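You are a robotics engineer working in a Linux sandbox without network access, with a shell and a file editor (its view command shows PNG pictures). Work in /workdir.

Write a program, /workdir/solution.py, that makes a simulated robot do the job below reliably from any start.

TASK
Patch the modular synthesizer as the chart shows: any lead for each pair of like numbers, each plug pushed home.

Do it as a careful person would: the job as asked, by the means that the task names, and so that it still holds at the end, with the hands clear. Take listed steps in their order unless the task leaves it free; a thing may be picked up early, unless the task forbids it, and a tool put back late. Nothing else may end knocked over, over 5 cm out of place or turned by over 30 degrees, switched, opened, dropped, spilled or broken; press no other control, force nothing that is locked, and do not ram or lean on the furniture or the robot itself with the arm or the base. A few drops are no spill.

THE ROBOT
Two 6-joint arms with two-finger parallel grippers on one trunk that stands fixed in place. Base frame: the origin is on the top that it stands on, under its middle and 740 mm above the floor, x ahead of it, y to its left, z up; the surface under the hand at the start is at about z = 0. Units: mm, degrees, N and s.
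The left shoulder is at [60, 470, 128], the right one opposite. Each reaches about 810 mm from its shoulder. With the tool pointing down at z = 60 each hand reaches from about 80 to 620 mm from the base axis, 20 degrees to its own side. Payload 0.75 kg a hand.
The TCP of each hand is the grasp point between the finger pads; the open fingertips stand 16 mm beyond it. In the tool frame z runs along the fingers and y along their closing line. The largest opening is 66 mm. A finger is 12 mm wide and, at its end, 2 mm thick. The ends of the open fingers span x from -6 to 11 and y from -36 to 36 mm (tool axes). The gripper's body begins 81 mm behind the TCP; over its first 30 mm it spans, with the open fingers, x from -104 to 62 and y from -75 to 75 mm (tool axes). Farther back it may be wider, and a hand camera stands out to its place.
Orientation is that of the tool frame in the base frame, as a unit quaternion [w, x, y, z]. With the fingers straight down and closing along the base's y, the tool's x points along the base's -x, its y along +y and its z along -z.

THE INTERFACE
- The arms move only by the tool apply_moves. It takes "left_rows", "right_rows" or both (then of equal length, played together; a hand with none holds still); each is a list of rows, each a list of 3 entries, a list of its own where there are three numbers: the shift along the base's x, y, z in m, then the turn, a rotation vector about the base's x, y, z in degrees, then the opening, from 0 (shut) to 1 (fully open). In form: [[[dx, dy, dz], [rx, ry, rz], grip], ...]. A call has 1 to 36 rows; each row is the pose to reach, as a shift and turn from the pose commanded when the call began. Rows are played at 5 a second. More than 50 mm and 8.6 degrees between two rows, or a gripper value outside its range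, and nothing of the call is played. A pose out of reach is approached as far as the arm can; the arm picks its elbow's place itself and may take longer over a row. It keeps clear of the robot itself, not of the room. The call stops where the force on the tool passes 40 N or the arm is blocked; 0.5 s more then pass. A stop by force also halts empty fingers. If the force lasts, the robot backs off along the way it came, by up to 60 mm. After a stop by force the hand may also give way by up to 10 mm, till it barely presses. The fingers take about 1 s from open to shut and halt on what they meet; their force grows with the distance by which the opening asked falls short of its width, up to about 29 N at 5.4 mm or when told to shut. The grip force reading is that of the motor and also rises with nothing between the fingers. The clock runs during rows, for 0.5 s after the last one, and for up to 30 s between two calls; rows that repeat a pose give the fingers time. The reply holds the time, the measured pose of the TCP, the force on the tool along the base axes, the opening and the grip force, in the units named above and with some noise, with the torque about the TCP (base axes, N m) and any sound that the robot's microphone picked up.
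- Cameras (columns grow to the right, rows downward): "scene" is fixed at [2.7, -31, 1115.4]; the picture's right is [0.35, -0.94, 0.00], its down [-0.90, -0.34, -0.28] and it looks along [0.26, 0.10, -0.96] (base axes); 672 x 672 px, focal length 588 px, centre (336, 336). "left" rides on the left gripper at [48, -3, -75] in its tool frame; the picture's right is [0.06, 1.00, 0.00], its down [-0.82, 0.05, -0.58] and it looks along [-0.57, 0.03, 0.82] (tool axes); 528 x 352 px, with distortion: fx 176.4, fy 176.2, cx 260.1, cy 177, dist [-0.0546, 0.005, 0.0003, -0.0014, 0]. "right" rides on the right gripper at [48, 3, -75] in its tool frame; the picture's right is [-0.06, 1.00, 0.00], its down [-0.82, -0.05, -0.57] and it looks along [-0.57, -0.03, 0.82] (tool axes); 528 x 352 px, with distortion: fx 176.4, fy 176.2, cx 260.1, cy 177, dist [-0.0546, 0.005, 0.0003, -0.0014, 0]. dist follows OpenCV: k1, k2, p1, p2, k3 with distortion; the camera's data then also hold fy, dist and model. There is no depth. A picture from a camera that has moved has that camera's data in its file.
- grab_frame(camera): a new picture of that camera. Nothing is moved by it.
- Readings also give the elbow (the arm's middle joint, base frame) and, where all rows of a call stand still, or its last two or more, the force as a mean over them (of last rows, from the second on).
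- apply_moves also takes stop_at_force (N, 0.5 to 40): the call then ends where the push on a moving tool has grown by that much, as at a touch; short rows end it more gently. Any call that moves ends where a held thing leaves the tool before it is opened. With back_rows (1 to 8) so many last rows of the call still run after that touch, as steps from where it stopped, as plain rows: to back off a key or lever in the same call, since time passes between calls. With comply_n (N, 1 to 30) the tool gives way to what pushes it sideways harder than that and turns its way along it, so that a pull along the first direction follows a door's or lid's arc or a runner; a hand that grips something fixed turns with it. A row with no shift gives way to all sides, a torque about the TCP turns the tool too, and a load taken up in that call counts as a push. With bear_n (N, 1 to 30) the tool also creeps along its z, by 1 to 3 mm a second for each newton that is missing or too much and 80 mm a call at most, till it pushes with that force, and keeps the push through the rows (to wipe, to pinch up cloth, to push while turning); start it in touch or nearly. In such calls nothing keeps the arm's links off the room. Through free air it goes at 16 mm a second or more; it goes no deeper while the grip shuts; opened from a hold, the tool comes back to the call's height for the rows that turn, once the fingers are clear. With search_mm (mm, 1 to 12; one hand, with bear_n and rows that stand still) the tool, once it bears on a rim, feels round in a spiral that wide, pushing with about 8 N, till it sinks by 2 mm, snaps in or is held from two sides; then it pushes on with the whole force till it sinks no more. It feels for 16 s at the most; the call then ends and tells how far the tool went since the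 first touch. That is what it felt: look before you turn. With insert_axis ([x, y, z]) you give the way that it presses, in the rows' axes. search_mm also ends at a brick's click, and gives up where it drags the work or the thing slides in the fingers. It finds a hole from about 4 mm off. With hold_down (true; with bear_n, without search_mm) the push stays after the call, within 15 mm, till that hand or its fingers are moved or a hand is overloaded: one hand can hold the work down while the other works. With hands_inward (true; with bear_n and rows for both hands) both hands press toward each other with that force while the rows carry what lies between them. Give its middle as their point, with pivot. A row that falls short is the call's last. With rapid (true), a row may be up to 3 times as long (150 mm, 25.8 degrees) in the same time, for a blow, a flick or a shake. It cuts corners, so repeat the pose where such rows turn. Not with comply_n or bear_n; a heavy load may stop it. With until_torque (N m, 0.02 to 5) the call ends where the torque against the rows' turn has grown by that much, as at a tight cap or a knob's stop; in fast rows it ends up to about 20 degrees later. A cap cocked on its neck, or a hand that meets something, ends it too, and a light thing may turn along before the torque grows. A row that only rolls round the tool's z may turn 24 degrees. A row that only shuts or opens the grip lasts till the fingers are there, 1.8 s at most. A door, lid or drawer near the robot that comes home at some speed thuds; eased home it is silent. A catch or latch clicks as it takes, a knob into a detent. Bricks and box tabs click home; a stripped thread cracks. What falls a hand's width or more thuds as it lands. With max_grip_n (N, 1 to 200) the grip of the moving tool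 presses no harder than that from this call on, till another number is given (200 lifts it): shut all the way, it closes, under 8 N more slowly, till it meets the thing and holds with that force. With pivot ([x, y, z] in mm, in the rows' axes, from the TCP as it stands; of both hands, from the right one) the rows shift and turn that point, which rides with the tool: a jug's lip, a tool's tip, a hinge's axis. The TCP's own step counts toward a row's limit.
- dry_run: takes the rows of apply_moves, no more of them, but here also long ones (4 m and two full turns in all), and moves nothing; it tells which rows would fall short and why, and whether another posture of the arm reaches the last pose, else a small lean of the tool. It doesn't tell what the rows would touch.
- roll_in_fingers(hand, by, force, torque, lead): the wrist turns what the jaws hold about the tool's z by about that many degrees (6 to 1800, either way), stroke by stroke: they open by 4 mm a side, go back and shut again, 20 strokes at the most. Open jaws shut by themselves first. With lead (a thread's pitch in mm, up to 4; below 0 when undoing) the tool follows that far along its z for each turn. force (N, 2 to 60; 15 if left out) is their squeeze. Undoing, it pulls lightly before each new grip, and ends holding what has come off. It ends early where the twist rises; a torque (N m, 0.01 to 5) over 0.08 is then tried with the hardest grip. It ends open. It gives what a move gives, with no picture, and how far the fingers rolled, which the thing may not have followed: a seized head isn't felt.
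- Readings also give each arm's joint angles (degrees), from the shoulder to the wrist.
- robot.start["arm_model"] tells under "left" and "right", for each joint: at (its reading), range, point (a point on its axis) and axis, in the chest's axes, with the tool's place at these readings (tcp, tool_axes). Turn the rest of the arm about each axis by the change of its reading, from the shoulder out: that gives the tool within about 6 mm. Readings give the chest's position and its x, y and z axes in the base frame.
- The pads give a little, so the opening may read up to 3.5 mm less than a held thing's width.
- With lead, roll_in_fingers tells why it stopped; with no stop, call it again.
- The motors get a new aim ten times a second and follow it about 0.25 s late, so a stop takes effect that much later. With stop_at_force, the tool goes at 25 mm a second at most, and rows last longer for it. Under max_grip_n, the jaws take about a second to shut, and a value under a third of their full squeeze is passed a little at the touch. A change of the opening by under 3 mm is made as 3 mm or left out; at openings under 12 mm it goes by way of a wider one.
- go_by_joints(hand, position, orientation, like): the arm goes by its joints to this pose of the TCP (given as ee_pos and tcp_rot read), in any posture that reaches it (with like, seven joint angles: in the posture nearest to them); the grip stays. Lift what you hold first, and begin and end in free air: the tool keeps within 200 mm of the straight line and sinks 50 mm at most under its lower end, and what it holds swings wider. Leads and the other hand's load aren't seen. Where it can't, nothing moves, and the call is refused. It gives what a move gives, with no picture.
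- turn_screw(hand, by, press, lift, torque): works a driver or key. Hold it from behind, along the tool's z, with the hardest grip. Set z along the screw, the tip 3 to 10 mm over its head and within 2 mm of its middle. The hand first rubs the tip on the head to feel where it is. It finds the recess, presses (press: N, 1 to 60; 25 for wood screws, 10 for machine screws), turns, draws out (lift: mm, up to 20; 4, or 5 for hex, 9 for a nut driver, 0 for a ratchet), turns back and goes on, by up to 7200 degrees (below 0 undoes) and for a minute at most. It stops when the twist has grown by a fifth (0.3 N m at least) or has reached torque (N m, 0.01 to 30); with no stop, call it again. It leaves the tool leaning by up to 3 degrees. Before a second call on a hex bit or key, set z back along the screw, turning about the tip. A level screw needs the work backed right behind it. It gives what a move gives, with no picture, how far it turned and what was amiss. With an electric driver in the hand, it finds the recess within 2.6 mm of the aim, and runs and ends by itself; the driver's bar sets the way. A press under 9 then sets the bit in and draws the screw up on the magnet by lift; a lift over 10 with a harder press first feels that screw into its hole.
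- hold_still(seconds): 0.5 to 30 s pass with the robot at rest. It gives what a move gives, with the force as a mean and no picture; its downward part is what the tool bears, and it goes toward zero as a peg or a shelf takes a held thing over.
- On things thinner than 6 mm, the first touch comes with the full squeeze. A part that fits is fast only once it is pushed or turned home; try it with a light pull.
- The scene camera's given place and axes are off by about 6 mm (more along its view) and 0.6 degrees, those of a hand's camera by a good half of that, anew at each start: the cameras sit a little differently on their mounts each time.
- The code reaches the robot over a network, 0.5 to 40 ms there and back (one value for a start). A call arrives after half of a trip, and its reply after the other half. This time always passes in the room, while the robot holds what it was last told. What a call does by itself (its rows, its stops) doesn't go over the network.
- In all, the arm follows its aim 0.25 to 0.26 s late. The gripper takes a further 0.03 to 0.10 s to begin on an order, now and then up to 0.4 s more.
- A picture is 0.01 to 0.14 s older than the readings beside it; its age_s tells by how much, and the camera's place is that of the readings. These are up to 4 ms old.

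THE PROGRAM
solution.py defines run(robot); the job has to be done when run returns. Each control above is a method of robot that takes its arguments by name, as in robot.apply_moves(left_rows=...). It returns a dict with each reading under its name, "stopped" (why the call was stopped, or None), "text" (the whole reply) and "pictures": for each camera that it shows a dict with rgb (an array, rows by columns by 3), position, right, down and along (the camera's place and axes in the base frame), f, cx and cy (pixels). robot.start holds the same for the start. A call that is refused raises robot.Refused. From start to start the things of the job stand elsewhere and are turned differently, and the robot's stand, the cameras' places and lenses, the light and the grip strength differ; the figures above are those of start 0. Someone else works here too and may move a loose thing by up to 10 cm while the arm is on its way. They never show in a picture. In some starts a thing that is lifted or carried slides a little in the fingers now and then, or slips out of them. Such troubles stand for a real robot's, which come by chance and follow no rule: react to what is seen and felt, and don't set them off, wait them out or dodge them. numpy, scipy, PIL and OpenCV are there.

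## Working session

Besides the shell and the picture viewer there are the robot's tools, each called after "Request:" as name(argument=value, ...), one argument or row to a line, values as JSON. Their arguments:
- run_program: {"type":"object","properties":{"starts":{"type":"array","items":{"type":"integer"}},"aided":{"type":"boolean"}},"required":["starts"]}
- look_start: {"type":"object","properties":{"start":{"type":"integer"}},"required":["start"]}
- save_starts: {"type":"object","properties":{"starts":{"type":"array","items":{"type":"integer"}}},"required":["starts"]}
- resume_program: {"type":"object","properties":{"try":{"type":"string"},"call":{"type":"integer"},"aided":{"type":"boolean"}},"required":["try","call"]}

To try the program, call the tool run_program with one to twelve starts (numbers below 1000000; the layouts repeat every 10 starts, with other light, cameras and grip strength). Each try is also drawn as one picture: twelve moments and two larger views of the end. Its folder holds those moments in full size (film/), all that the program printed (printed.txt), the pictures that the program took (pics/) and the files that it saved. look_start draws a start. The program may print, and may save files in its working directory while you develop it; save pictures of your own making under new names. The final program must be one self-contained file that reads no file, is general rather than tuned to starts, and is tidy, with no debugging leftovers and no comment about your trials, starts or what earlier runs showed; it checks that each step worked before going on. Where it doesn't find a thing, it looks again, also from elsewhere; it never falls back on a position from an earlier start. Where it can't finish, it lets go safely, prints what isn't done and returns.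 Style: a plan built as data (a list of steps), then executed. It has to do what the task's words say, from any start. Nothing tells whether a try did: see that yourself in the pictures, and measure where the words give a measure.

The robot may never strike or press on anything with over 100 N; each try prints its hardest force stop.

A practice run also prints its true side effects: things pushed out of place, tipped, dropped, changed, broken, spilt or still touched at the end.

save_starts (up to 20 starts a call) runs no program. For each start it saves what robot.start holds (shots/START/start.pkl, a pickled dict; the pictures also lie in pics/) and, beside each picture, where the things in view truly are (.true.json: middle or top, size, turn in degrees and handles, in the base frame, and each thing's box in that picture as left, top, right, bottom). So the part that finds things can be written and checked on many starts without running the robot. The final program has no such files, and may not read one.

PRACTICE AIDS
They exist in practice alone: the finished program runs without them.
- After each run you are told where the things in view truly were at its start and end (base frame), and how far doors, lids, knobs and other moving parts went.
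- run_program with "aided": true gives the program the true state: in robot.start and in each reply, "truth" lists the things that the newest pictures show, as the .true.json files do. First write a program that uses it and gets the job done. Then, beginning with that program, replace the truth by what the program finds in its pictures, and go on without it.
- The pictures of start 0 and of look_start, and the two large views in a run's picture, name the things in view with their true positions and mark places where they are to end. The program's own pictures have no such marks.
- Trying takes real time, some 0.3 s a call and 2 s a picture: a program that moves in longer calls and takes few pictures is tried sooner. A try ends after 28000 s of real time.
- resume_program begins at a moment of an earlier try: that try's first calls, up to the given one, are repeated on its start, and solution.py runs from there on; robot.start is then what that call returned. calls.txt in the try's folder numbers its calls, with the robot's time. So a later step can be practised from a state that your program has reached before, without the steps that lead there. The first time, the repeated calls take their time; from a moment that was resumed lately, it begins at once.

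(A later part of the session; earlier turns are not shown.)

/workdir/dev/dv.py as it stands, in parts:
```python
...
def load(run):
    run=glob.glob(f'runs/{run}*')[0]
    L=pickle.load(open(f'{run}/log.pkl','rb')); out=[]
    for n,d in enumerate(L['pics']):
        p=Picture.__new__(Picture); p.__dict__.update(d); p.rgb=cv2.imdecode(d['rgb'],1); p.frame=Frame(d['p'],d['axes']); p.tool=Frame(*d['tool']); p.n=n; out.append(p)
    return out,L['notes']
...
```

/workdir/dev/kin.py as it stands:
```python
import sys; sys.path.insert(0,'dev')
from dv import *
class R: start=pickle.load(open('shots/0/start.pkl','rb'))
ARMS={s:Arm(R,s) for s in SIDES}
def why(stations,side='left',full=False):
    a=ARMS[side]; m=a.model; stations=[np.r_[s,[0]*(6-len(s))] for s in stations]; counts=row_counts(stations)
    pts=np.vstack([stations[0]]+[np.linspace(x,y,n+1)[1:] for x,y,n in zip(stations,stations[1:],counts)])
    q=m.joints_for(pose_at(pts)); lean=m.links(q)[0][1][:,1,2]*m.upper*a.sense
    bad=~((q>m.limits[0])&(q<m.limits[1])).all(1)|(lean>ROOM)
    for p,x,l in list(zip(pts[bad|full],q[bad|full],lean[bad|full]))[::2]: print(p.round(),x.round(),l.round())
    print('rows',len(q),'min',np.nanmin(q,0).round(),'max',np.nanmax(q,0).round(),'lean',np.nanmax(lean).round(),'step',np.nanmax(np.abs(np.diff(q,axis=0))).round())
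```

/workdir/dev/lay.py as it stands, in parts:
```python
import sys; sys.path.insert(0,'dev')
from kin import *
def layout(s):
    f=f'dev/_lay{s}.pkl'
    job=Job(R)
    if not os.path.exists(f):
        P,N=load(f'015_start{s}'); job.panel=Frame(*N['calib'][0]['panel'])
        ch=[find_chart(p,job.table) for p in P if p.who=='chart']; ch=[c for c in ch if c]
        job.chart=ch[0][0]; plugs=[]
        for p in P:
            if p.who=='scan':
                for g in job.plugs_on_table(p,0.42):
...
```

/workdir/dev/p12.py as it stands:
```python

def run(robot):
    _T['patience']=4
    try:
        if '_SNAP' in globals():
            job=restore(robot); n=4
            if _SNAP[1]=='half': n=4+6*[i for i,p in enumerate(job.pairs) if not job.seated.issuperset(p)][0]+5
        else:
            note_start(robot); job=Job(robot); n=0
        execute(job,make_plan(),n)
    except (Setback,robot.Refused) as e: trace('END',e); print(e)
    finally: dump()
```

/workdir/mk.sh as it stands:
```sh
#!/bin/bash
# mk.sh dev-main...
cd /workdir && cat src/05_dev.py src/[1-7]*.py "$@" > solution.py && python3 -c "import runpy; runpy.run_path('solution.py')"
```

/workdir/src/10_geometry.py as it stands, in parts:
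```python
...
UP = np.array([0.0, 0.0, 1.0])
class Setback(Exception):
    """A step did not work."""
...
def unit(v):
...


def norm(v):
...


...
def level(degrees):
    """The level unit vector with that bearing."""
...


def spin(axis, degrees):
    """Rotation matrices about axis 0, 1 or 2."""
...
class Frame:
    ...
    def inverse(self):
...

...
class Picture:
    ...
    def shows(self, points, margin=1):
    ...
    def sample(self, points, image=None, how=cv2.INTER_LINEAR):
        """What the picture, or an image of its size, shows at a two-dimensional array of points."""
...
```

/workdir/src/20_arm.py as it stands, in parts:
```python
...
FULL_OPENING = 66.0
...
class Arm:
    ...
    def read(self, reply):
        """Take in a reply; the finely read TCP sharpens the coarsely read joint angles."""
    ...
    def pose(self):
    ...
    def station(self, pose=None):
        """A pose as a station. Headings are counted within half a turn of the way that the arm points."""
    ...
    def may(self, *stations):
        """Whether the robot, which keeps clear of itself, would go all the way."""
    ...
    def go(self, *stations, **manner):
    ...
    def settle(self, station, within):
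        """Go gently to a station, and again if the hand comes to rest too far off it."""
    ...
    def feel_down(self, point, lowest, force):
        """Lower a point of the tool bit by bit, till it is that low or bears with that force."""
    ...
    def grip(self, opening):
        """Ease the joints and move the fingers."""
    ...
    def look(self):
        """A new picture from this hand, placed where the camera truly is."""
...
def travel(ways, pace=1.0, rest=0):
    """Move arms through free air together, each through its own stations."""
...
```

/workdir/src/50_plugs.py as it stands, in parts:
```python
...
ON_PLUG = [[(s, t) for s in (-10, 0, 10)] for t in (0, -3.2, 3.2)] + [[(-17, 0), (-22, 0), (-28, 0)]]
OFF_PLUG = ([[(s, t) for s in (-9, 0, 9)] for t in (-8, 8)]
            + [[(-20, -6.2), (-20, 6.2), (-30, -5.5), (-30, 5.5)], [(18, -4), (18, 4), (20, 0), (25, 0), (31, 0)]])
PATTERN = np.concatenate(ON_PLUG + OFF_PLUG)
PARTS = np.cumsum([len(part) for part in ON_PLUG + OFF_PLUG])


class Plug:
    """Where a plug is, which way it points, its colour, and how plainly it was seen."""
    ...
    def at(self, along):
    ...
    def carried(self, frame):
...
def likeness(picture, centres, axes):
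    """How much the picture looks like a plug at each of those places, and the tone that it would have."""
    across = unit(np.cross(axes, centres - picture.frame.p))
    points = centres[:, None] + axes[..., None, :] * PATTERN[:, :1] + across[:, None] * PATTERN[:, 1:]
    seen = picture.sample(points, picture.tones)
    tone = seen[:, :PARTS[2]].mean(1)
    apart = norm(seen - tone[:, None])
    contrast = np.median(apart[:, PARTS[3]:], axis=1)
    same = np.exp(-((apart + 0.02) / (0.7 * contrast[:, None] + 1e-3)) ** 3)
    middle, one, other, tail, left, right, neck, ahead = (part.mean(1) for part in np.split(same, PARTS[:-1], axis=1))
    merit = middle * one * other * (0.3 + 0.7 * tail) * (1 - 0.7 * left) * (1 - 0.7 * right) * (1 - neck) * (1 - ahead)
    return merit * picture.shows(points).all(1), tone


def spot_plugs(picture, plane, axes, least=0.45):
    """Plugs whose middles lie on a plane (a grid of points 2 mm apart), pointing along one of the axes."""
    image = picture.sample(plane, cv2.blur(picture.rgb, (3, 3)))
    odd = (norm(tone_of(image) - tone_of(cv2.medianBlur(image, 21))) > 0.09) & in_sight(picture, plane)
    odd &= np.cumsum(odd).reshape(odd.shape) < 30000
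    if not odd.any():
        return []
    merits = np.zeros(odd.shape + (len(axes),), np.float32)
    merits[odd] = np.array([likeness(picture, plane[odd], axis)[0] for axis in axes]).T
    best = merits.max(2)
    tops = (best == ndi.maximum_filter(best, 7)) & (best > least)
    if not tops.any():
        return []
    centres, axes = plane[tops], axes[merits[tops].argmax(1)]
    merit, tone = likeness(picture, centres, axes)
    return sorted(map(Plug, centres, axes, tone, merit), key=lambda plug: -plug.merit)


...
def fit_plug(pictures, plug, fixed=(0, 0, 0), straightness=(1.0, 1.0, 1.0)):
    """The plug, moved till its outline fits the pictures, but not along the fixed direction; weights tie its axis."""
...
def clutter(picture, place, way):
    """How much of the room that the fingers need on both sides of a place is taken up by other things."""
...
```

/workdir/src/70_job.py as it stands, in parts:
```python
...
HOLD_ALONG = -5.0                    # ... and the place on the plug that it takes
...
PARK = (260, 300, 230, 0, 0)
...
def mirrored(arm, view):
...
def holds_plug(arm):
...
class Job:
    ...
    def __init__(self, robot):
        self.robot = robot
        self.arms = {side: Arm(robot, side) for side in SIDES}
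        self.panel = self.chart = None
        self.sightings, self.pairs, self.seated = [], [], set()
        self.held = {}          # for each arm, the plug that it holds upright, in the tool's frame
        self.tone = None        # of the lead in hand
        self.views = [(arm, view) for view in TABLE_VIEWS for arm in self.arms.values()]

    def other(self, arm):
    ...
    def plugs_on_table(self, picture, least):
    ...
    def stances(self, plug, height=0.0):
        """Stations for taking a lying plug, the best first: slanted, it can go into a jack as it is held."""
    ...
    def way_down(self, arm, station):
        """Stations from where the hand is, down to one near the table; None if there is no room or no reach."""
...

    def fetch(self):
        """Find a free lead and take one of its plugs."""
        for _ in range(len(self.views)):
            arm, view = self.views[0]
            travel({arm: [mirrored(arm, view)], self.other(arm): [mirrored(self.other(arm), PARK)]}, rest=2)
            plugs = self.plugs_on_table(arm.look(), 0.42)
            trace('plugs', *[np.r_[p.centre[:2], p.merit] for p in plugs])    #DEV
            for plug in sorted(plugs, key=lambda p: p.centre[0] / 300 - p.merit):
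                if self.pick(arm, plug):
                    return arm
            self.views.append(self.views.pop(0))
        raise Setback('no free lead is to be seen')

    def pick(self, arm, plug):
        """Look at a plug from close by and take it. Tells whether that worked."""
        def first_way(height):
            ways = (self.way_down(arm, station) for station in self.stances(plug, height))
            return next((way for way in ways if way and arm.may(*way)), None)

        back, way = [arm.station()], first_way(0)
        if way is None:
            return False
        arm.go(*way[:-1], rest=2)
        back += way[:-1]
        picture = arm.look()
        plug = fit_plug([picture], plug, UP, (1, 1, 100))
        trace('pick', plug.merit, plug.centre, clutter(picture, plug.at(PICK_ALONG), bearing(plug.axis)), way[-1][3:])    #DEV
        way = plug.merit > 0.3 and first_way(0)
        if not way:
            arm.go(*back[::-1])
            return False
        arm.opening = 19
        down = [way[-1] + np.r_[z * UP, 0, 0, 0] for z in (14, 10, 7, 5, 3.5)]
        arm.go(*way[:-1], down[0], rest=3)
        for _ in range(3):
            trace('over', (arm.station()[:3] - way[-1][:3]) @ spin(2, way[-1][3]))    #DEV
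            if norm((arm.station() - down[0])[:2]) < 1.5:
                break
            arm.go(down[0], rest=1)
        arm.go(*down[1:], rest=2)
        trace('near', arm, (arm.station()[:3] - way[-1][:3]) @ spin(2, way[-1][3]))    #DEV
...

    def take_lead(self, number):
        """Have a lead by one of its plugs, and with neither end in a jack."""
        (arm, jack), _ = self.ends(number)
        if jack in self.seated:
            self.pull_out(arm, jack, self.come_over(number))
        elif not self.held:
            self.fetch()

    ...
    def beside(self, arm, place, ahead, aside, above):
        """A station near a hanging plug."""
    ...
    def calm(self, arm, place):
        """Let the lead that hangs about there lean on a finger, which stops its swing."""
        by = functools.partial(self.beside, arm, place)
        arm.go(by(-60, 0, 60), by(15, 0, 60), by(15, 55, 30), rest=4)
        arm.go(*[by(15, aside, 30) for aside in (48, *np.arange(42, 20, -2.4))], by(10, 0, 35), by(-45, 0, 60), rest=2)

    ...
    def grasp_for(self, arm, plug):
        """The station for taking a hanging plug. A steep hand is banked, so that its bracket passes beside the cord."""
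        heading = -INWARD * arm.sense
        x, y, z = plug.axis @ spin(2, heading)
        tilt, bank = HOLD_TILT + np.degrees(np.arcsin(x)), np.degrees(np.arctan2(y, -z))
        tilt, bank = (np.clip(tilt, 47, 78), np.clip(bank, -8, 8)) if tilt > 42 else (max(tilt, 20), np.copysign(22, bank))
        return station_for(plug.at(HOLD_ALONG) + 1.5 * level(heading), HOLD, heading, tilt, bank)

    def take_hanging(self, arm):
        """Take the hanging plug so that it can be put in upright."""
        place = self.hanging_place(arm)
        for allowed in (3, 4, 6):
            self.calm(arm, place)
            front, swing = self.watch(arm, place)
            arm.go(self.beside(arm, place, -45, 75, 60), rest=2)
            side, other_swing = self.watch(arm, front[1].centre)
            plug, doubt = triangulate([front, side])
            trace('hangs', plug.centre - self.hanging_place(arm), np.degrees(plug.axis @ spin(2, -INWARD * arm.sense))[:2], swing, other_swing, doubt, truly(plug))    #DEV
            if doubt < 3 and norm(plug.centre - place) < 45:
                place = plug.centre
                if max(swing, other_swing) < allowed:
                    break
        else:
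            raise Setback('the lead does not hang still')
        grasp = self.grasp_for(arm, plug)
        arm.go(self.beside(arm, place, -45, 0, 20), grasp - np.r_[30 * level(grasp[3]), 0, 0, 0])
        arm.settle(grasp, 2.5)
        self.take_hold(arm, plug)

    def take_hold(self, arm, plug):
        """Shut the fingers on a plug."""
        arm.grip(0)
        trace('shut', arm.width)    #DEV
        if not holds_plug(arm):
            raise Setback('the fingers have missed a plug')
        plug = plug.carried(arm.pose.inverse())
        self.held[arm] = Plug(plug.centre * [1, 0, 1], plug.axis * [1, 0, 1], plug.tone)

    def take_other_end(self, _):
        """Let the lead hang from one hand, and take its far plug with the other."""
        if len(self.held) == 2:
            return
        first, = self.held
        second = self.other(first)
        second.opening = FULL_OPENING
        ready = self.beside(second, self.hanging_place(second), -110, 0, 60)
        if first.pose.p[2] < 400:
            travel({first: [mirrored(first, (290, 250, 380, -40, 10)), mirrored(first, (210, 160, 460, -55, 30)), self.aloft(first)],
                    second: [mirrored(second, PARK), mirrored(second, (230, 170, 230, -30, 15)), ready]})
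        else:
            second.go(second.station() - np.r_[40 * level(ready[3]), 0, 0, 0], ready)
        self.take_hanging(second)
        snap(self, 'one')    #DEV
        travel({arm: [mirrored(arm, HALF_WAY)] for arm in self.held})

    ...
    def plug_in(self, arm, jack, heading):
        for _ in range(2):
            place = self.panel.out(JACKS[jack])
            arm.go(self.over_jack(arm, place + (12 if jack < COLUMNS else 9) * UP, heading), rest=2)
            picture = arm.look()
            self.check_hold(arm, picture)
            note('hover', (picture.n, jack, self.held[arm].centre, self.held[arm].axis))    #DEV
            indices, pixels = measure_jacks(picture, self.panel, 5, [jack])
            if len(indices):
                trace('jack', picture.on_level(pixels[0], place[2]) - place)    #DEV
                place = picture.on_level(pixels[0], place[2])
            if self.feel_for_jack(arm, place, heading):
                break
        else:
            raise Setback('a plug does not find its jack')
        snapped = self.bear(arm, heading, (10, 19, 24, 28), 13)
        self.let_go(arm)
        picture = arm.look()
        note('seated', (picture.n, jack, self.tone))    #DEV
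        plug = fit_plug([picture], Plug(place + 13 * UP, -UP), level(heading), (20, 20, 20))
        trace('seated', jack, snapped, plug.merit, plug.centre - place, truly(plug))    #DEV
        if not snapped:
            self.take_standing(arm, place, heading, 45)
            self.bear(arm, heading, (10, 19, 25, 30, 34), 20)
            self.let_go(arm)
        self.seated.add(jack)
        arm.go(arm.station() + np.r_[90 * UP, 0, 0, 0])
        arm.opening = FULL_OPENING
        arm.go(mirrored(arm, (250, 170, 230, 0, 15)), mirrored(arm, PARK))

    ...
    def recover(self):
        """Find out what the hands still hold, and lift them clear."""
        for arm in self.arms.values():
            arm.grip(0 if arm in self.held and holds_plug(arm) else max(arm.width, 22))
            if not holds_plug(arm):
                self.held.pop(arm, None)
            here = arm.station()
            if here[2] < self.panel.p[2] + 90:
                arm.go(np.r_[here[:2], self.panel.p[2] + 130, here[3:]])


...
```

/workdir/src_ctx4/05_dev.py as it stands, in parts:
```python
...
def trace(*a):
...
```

View /workdir/v/m.png

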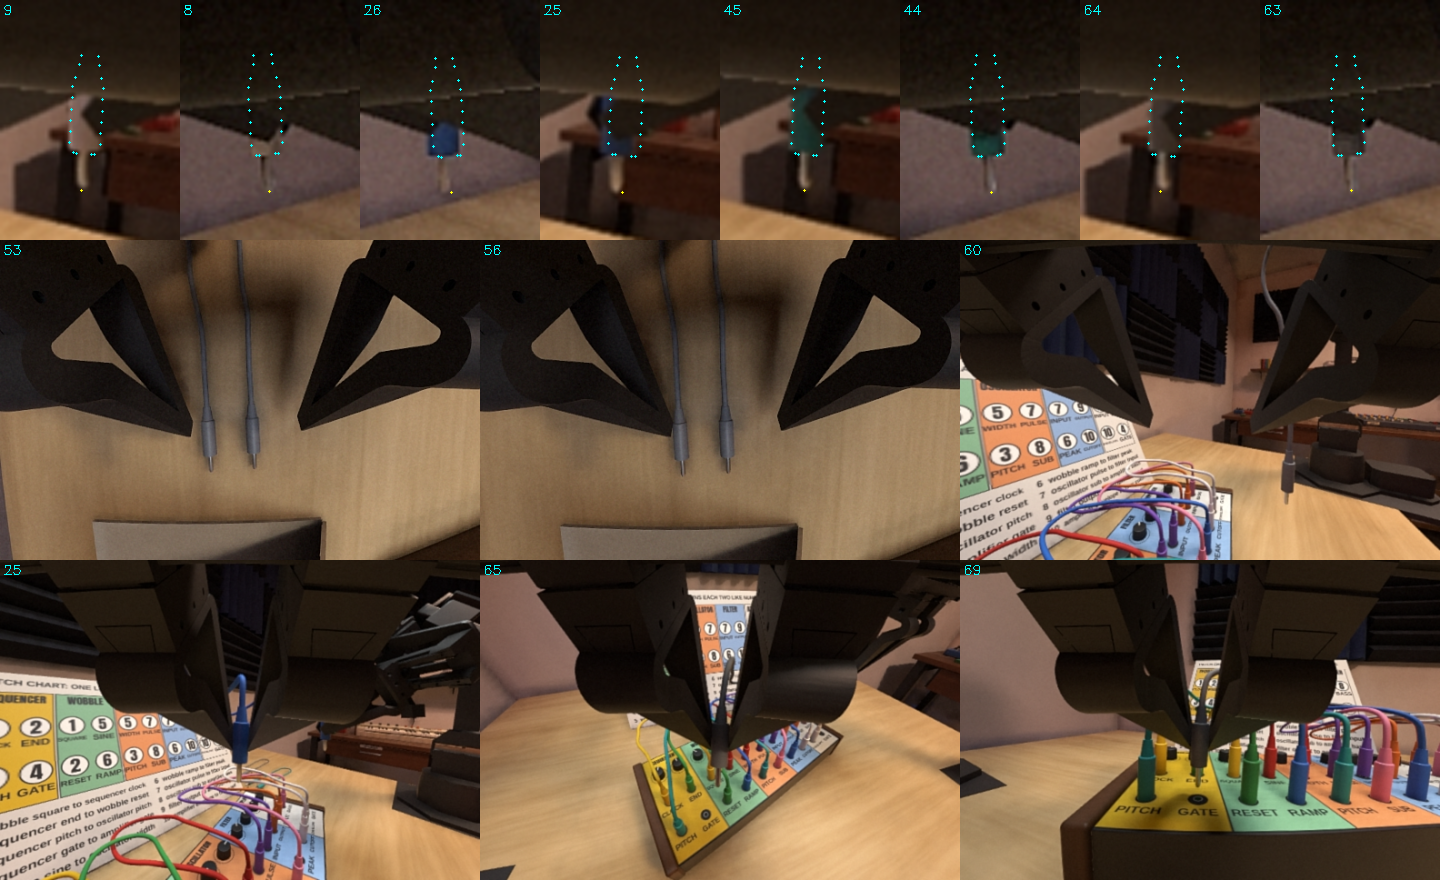

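```bash
cd /workdir && cat > dev/t42.py <<'E'
import sys; sys.path.insert(0,'dev')
import dv
from lay import *
def make(ws):
  def likeness(picture, centres, axes):
    across = unit(np.cross(axes, centres - picture.frame.p))
    points = centres[:, None] + axes[..., None, :] * PATTERN[:, :1] + across[:, None] * PATTERN[:, 1:]
    seen = picture.sample(points, picture.tones)
    tone = seen[:, :PARTS[2]].mean(1)
    ms=[]
    for w,fl in ws:
        apart = norm((seen - tone[:, None])*np.float32([w,1,1]))
        contrast = np.median(apart[:, PARTS[3]:], axis=1)
        same = np.exp(-((apart + fl) / (0.7 * contrast[:, None] + 1e-3)) ** 3)
        middle, one, other, tail, left, right, neck, ahead = (part.mean(1) for part in np.split(same, PARTS[:-1], axis=1))
        ms.append(middle * one * other * (0.3 + 0.7 * tail) * (1 - 0.7 * left) * (1 - 0.7 * right) * (1 - neck) * (1 - ahead))
    return np.max(ms,0) * picture.shows(points).all(1), tone
  return likeness
for s in map(int,sys.argv[1:]):
    try: job,plugs=layout(s)
    except Exception as e: continue
    P,N=load(f'015_start{s}'); P=[p for p in P if p.who=='scan']
    for ws in ([(1,.02)],[(1,.02),(0.25,.02)]):
        dv.likeness=make(ws); found=[]
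        for p in P:
            for g in job.plugs_on_table(p,0.25):
                m=[f for f in found if norm(f[0].centre-g.centre)<9]
                (m[0] if m else (found.append([]) or found[-1])).append(g)
        found.sort(key=lambda f:-max(g.merit for g in f))
        print(s,len(ws),len(found),' '.join(f"{max(g.merit for g in f):.2f}x{len(f)}" for f in found[14:26]))
E
(python3 dev/t42.py 0 2 4 & python3 dev/t42.py 5 6 9; wait)
```

```text
0 1 20 0.70x2 0.70x1 0.69x2 0.68x1 0.66x2 0.45x1
0 2 20 0.80x2 0.80x2 0.78x1 0.77x1 0.77x2 0.68x1
2 1 25 0.70x2 0.68x1 0.50x2 0.48x1 0.43x2 0.41x1 0.38x1 0.38x1 0.36x1 0.35x1 0.29x1
2 2 27 0.80x2 0.78x1 0.68x2 0.67x1 0.52x1 0.43x2 0.42x1 0.41x1 0.41x1 0.38x1 0.36x1 0.29x1
4 1 26 0.66x2 0.61x1 0.60x1 0.59x2 0.50x2 0.44x2 0.40x2 0.32x1 0.29x1 0.28x1 0.27x1 0.26x1
4 2 26 0.76x1 0.76x2 0.75x2 0.73x2 0.73x1 0.68x2 0.40x2 0.32x1 0.29x1 0.28x1 0.27x1 0.26x1
5 1 29 0.64x2 0.58x2 0.57x2 0.54x2 0.46x1 0.34x2 0.33x1 0.31x1 0.30x2 0.29x2 0.28x1 0.28x1
5 2 32 0.77x2 0.73x2 0.73x2 0.72x2 0.46x1 0.34x2 0.33x1 0.32x1 0.31x1 0.31x1 0.30x1 0.30x2
6 1 21 0.71x3 0.69x1 0.68x1 0.67x2 0.67x2 0.61x1 0.45x2
6 2 21 0.80x2 0.79x2 0.78x1 0.78x2 0.75x1 0.75x1 0.45x2
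9 1 22 0.72x1 0.65x2 0.60x2 0.51x2 0.48x2 0.45x2 0.36x1 0.27x1
9 2 23 0.81x2 0.78x1 0.68x2 0.64x2 0.62x2 0.60x2 0.51x1 0.36x1 0.27x1
```

```bash
cd /workdir && python3 - <<'E'
s=open('src/50_plugs.py').read()
a=s.index("    apart = norm(seen - tone[:, None])"); b=s.index("def spot_plugs")
s=s[:a]+'''    apart = np.sqrt(np.moveaxis((seen - tone[:, None]) ** 2 @ TONE_WEIGHTS.T, 2, 0))
    contrast = np.median(apart[..., PARTS[3]:], axis=2, keepdims=True)
    same = np.exp(-((apart + 0.02) / (0.7 * contrast + 1e-3)) ** 3)
    middle, one, other, tail, left, right, neck, ahead = (part.mean(2) for part in np.split(same, PARTS[:-1], axis=2))
    merit = middle * one * other * (0.3 + 0.7 * tail) * (1 - 0.7 * left) * (1 - 0.7 * right) * (1 - neck) * (1 - ahead)
    return merit.max(0) * picture.shows(points).all(1), tone


'''+s[b:]
s=s.replace("PARTS = np.cumsum([len(part) for part in ON_PLUG + OFF_PLUG])\n","PARTS = np.cumsum([len(part) for part in ON_PLUG + OFF_PLUG])\nTONE_WEIGHTS = np.float32([[1, 1, 1], [0.06, 1, 1]])    # tones are compared with their lightness, and nearly without\n")
open('src/50_plugs.py','w').write(s)

s=open('src/70_job.py').read()
a=s.index("    def fetch(self):"); b=s.index("    def take_lead")
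s=s[:a]+'''    def fetch(self):
        """Find a free lead and take one of its plugs."""
        for least in np.repeat([0.58, 0.35], len(self.views)):
            arm, view = self.views[0]
            arm.opening = FULL_OPENING
            travel({arm: [mirrored(arm, view)], self.other(arm): [mirrored(self.other(arm), PARK)]}, rest=2)
            picture = arm.look()
            plugs = self.plugs_on_table(picture, least)
            trace('plugs', *[np.r_[p.centre[:2], p.merit, clutter(picture, p)] for p in plugs])    #DEV
            for plug in sorted(plugs, key=lambda p: p.centre[0] / 300 - p.merit + 3 * clutter(picture, p)):
                if self.pick(arm, plug):
                    return
            self.views.append(self.views.pop(0))
        raise Setback('no free lead is to be seen')

    def pick(self, arm, plug):
        """Look at a plug from close by and take it. Tells whether that worked."""
        def first_way():
            ways = (self.way_down(arm, station) for station in self.stances(plug))
            return next((way for way in ways if way and arm.may(*way)), None)

        way = first_way()
        if way is None:
            trace('pick', 'no way', plug.centre)    #DEV
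            return False
        self.ways_up[arm] = way[-2::-1] + [arm.station()]
        arm.opening = FULL_OPENING
        arm.go(*way[:-1], rest=2)
        picture = arm.look()
        plug = fit_plug([picture], plug, UP, (1, 1, 100))
        trace('pick', plug.merit, plug.centre, clutter(picture, plug), way[-1][3:])    #DEV
        way = plug.merit > 0.3 and first_way()
        if way:
            self.ways_up[arm][:0] = way[-2::-1]
            arm.opening = 19
            down = [way[-1] + np.r_[z * UP, 0, 0, 0] for z in (14, 10, 7, 5, 3.5)]
            arm.go(*way[:-1], down[0], rest=3)
            for _ in range(3):
                trace('over', (arm.station()[:3] - way[-1][:3]) @ spin(2, way[-1][3]))    #DEV
                if norm((arm.station() - down[0])[:2]) < 1.5:
                    break
                arm.go(down[0], rest=1)
            arm.go(*down[1:], rest=2)
            arm.feel_down(np.zeros(3), way[-1][2] - 3, min(arm.force[2], 3) + 3)
            trace('down', arm, (arm.station()[:3] - way[-1][:3]) @ spin(2, way[-1][3]))    #DEV
            plug.centre[2] += arm.pose.p[2] - way[-1][2]
            self.tone = plug.tone
            self.take_hold(arm, plug)
        self.rise(arm)
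        return arm in self.held

    def rise(self, arm):
        """Lift a hand clear of the things on the desk: by the way that it came down, or else straight up."""
        here = arm.station()
        way = [s for s in self.ways_up.get(arm, [np.r_[here[:2], self.panel.p[2] + 130, here[3:]]]) if s[2] > here[2]]
        if way:
            arm.go(*way)
        self.ways_up.pop(arm, None)

    def take_hold(self, arm, plug):
        """Shut the fingers on a plug; they open again if they have missed it."""
        opening = arm.opening
        arm.grip(0)
        trace('shut', arm.width)    #DEV
        if holds_plug(arm):
            plug = plug.carried(arm.pose.inverse())
            self.held[arm] = Plug(plug.centre * [1, 0, 1], plug.axis * [1, 0, 1], plug.tone)
        else:
            arm.grip(opening)

'''+s[b:]
a=s.index('''    def take_hold(self, arm, plug):
        """Shut the fingers on a plug."""'''); b=s.index("    def take_other_end")
s=s[:a]+s[b:]
s=s.replace('''        arm.settle(grasp, 2.5)
        self.take_hold(arm, plug)
''','''        arm.settle(grasp, 2.5)
        self.take_hold(arm, plug)
        if arm not in self.held:
            raise Setback('the fingers have missed the hanging plug')
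''')
s=s.replace('''            here = arm.station()
            if here[2] < self.panel.p[2] + 90:
                arm.go(np.r_[here[:2], self.panel.p[2] + 130, here[3:]])
''','''            self.rise(arm)
''')
s=s.replace("        arm.go(arm.station() + np.r_[90 * UP, 0, 0, 0])\n","        self.rise(arm)\n")
s=s.replace("        self.tone = None        # of the lead in hand\n","        self.tone = None        # of the lead in hand\n        self.ways_up = {}       # for a hand that is down at the table, the stations that lead back\n")
s=s.replace("plug.at(HOLD_ALONG) + 1.5 * level(heading)","plug.at(HOLD_ALONG)")
s=s.replace("self.beside(arm, place, -45, 75, 60)","self.beside(arm, place, -45, 70, 80)").replace("by(-45, 0, 60), rest=2","by(-45, 0, 70), rest=2")
open('src/70_job.py','w').write(s)
E
./mk.sh dev/p12.py
```

```text
(no output)
```

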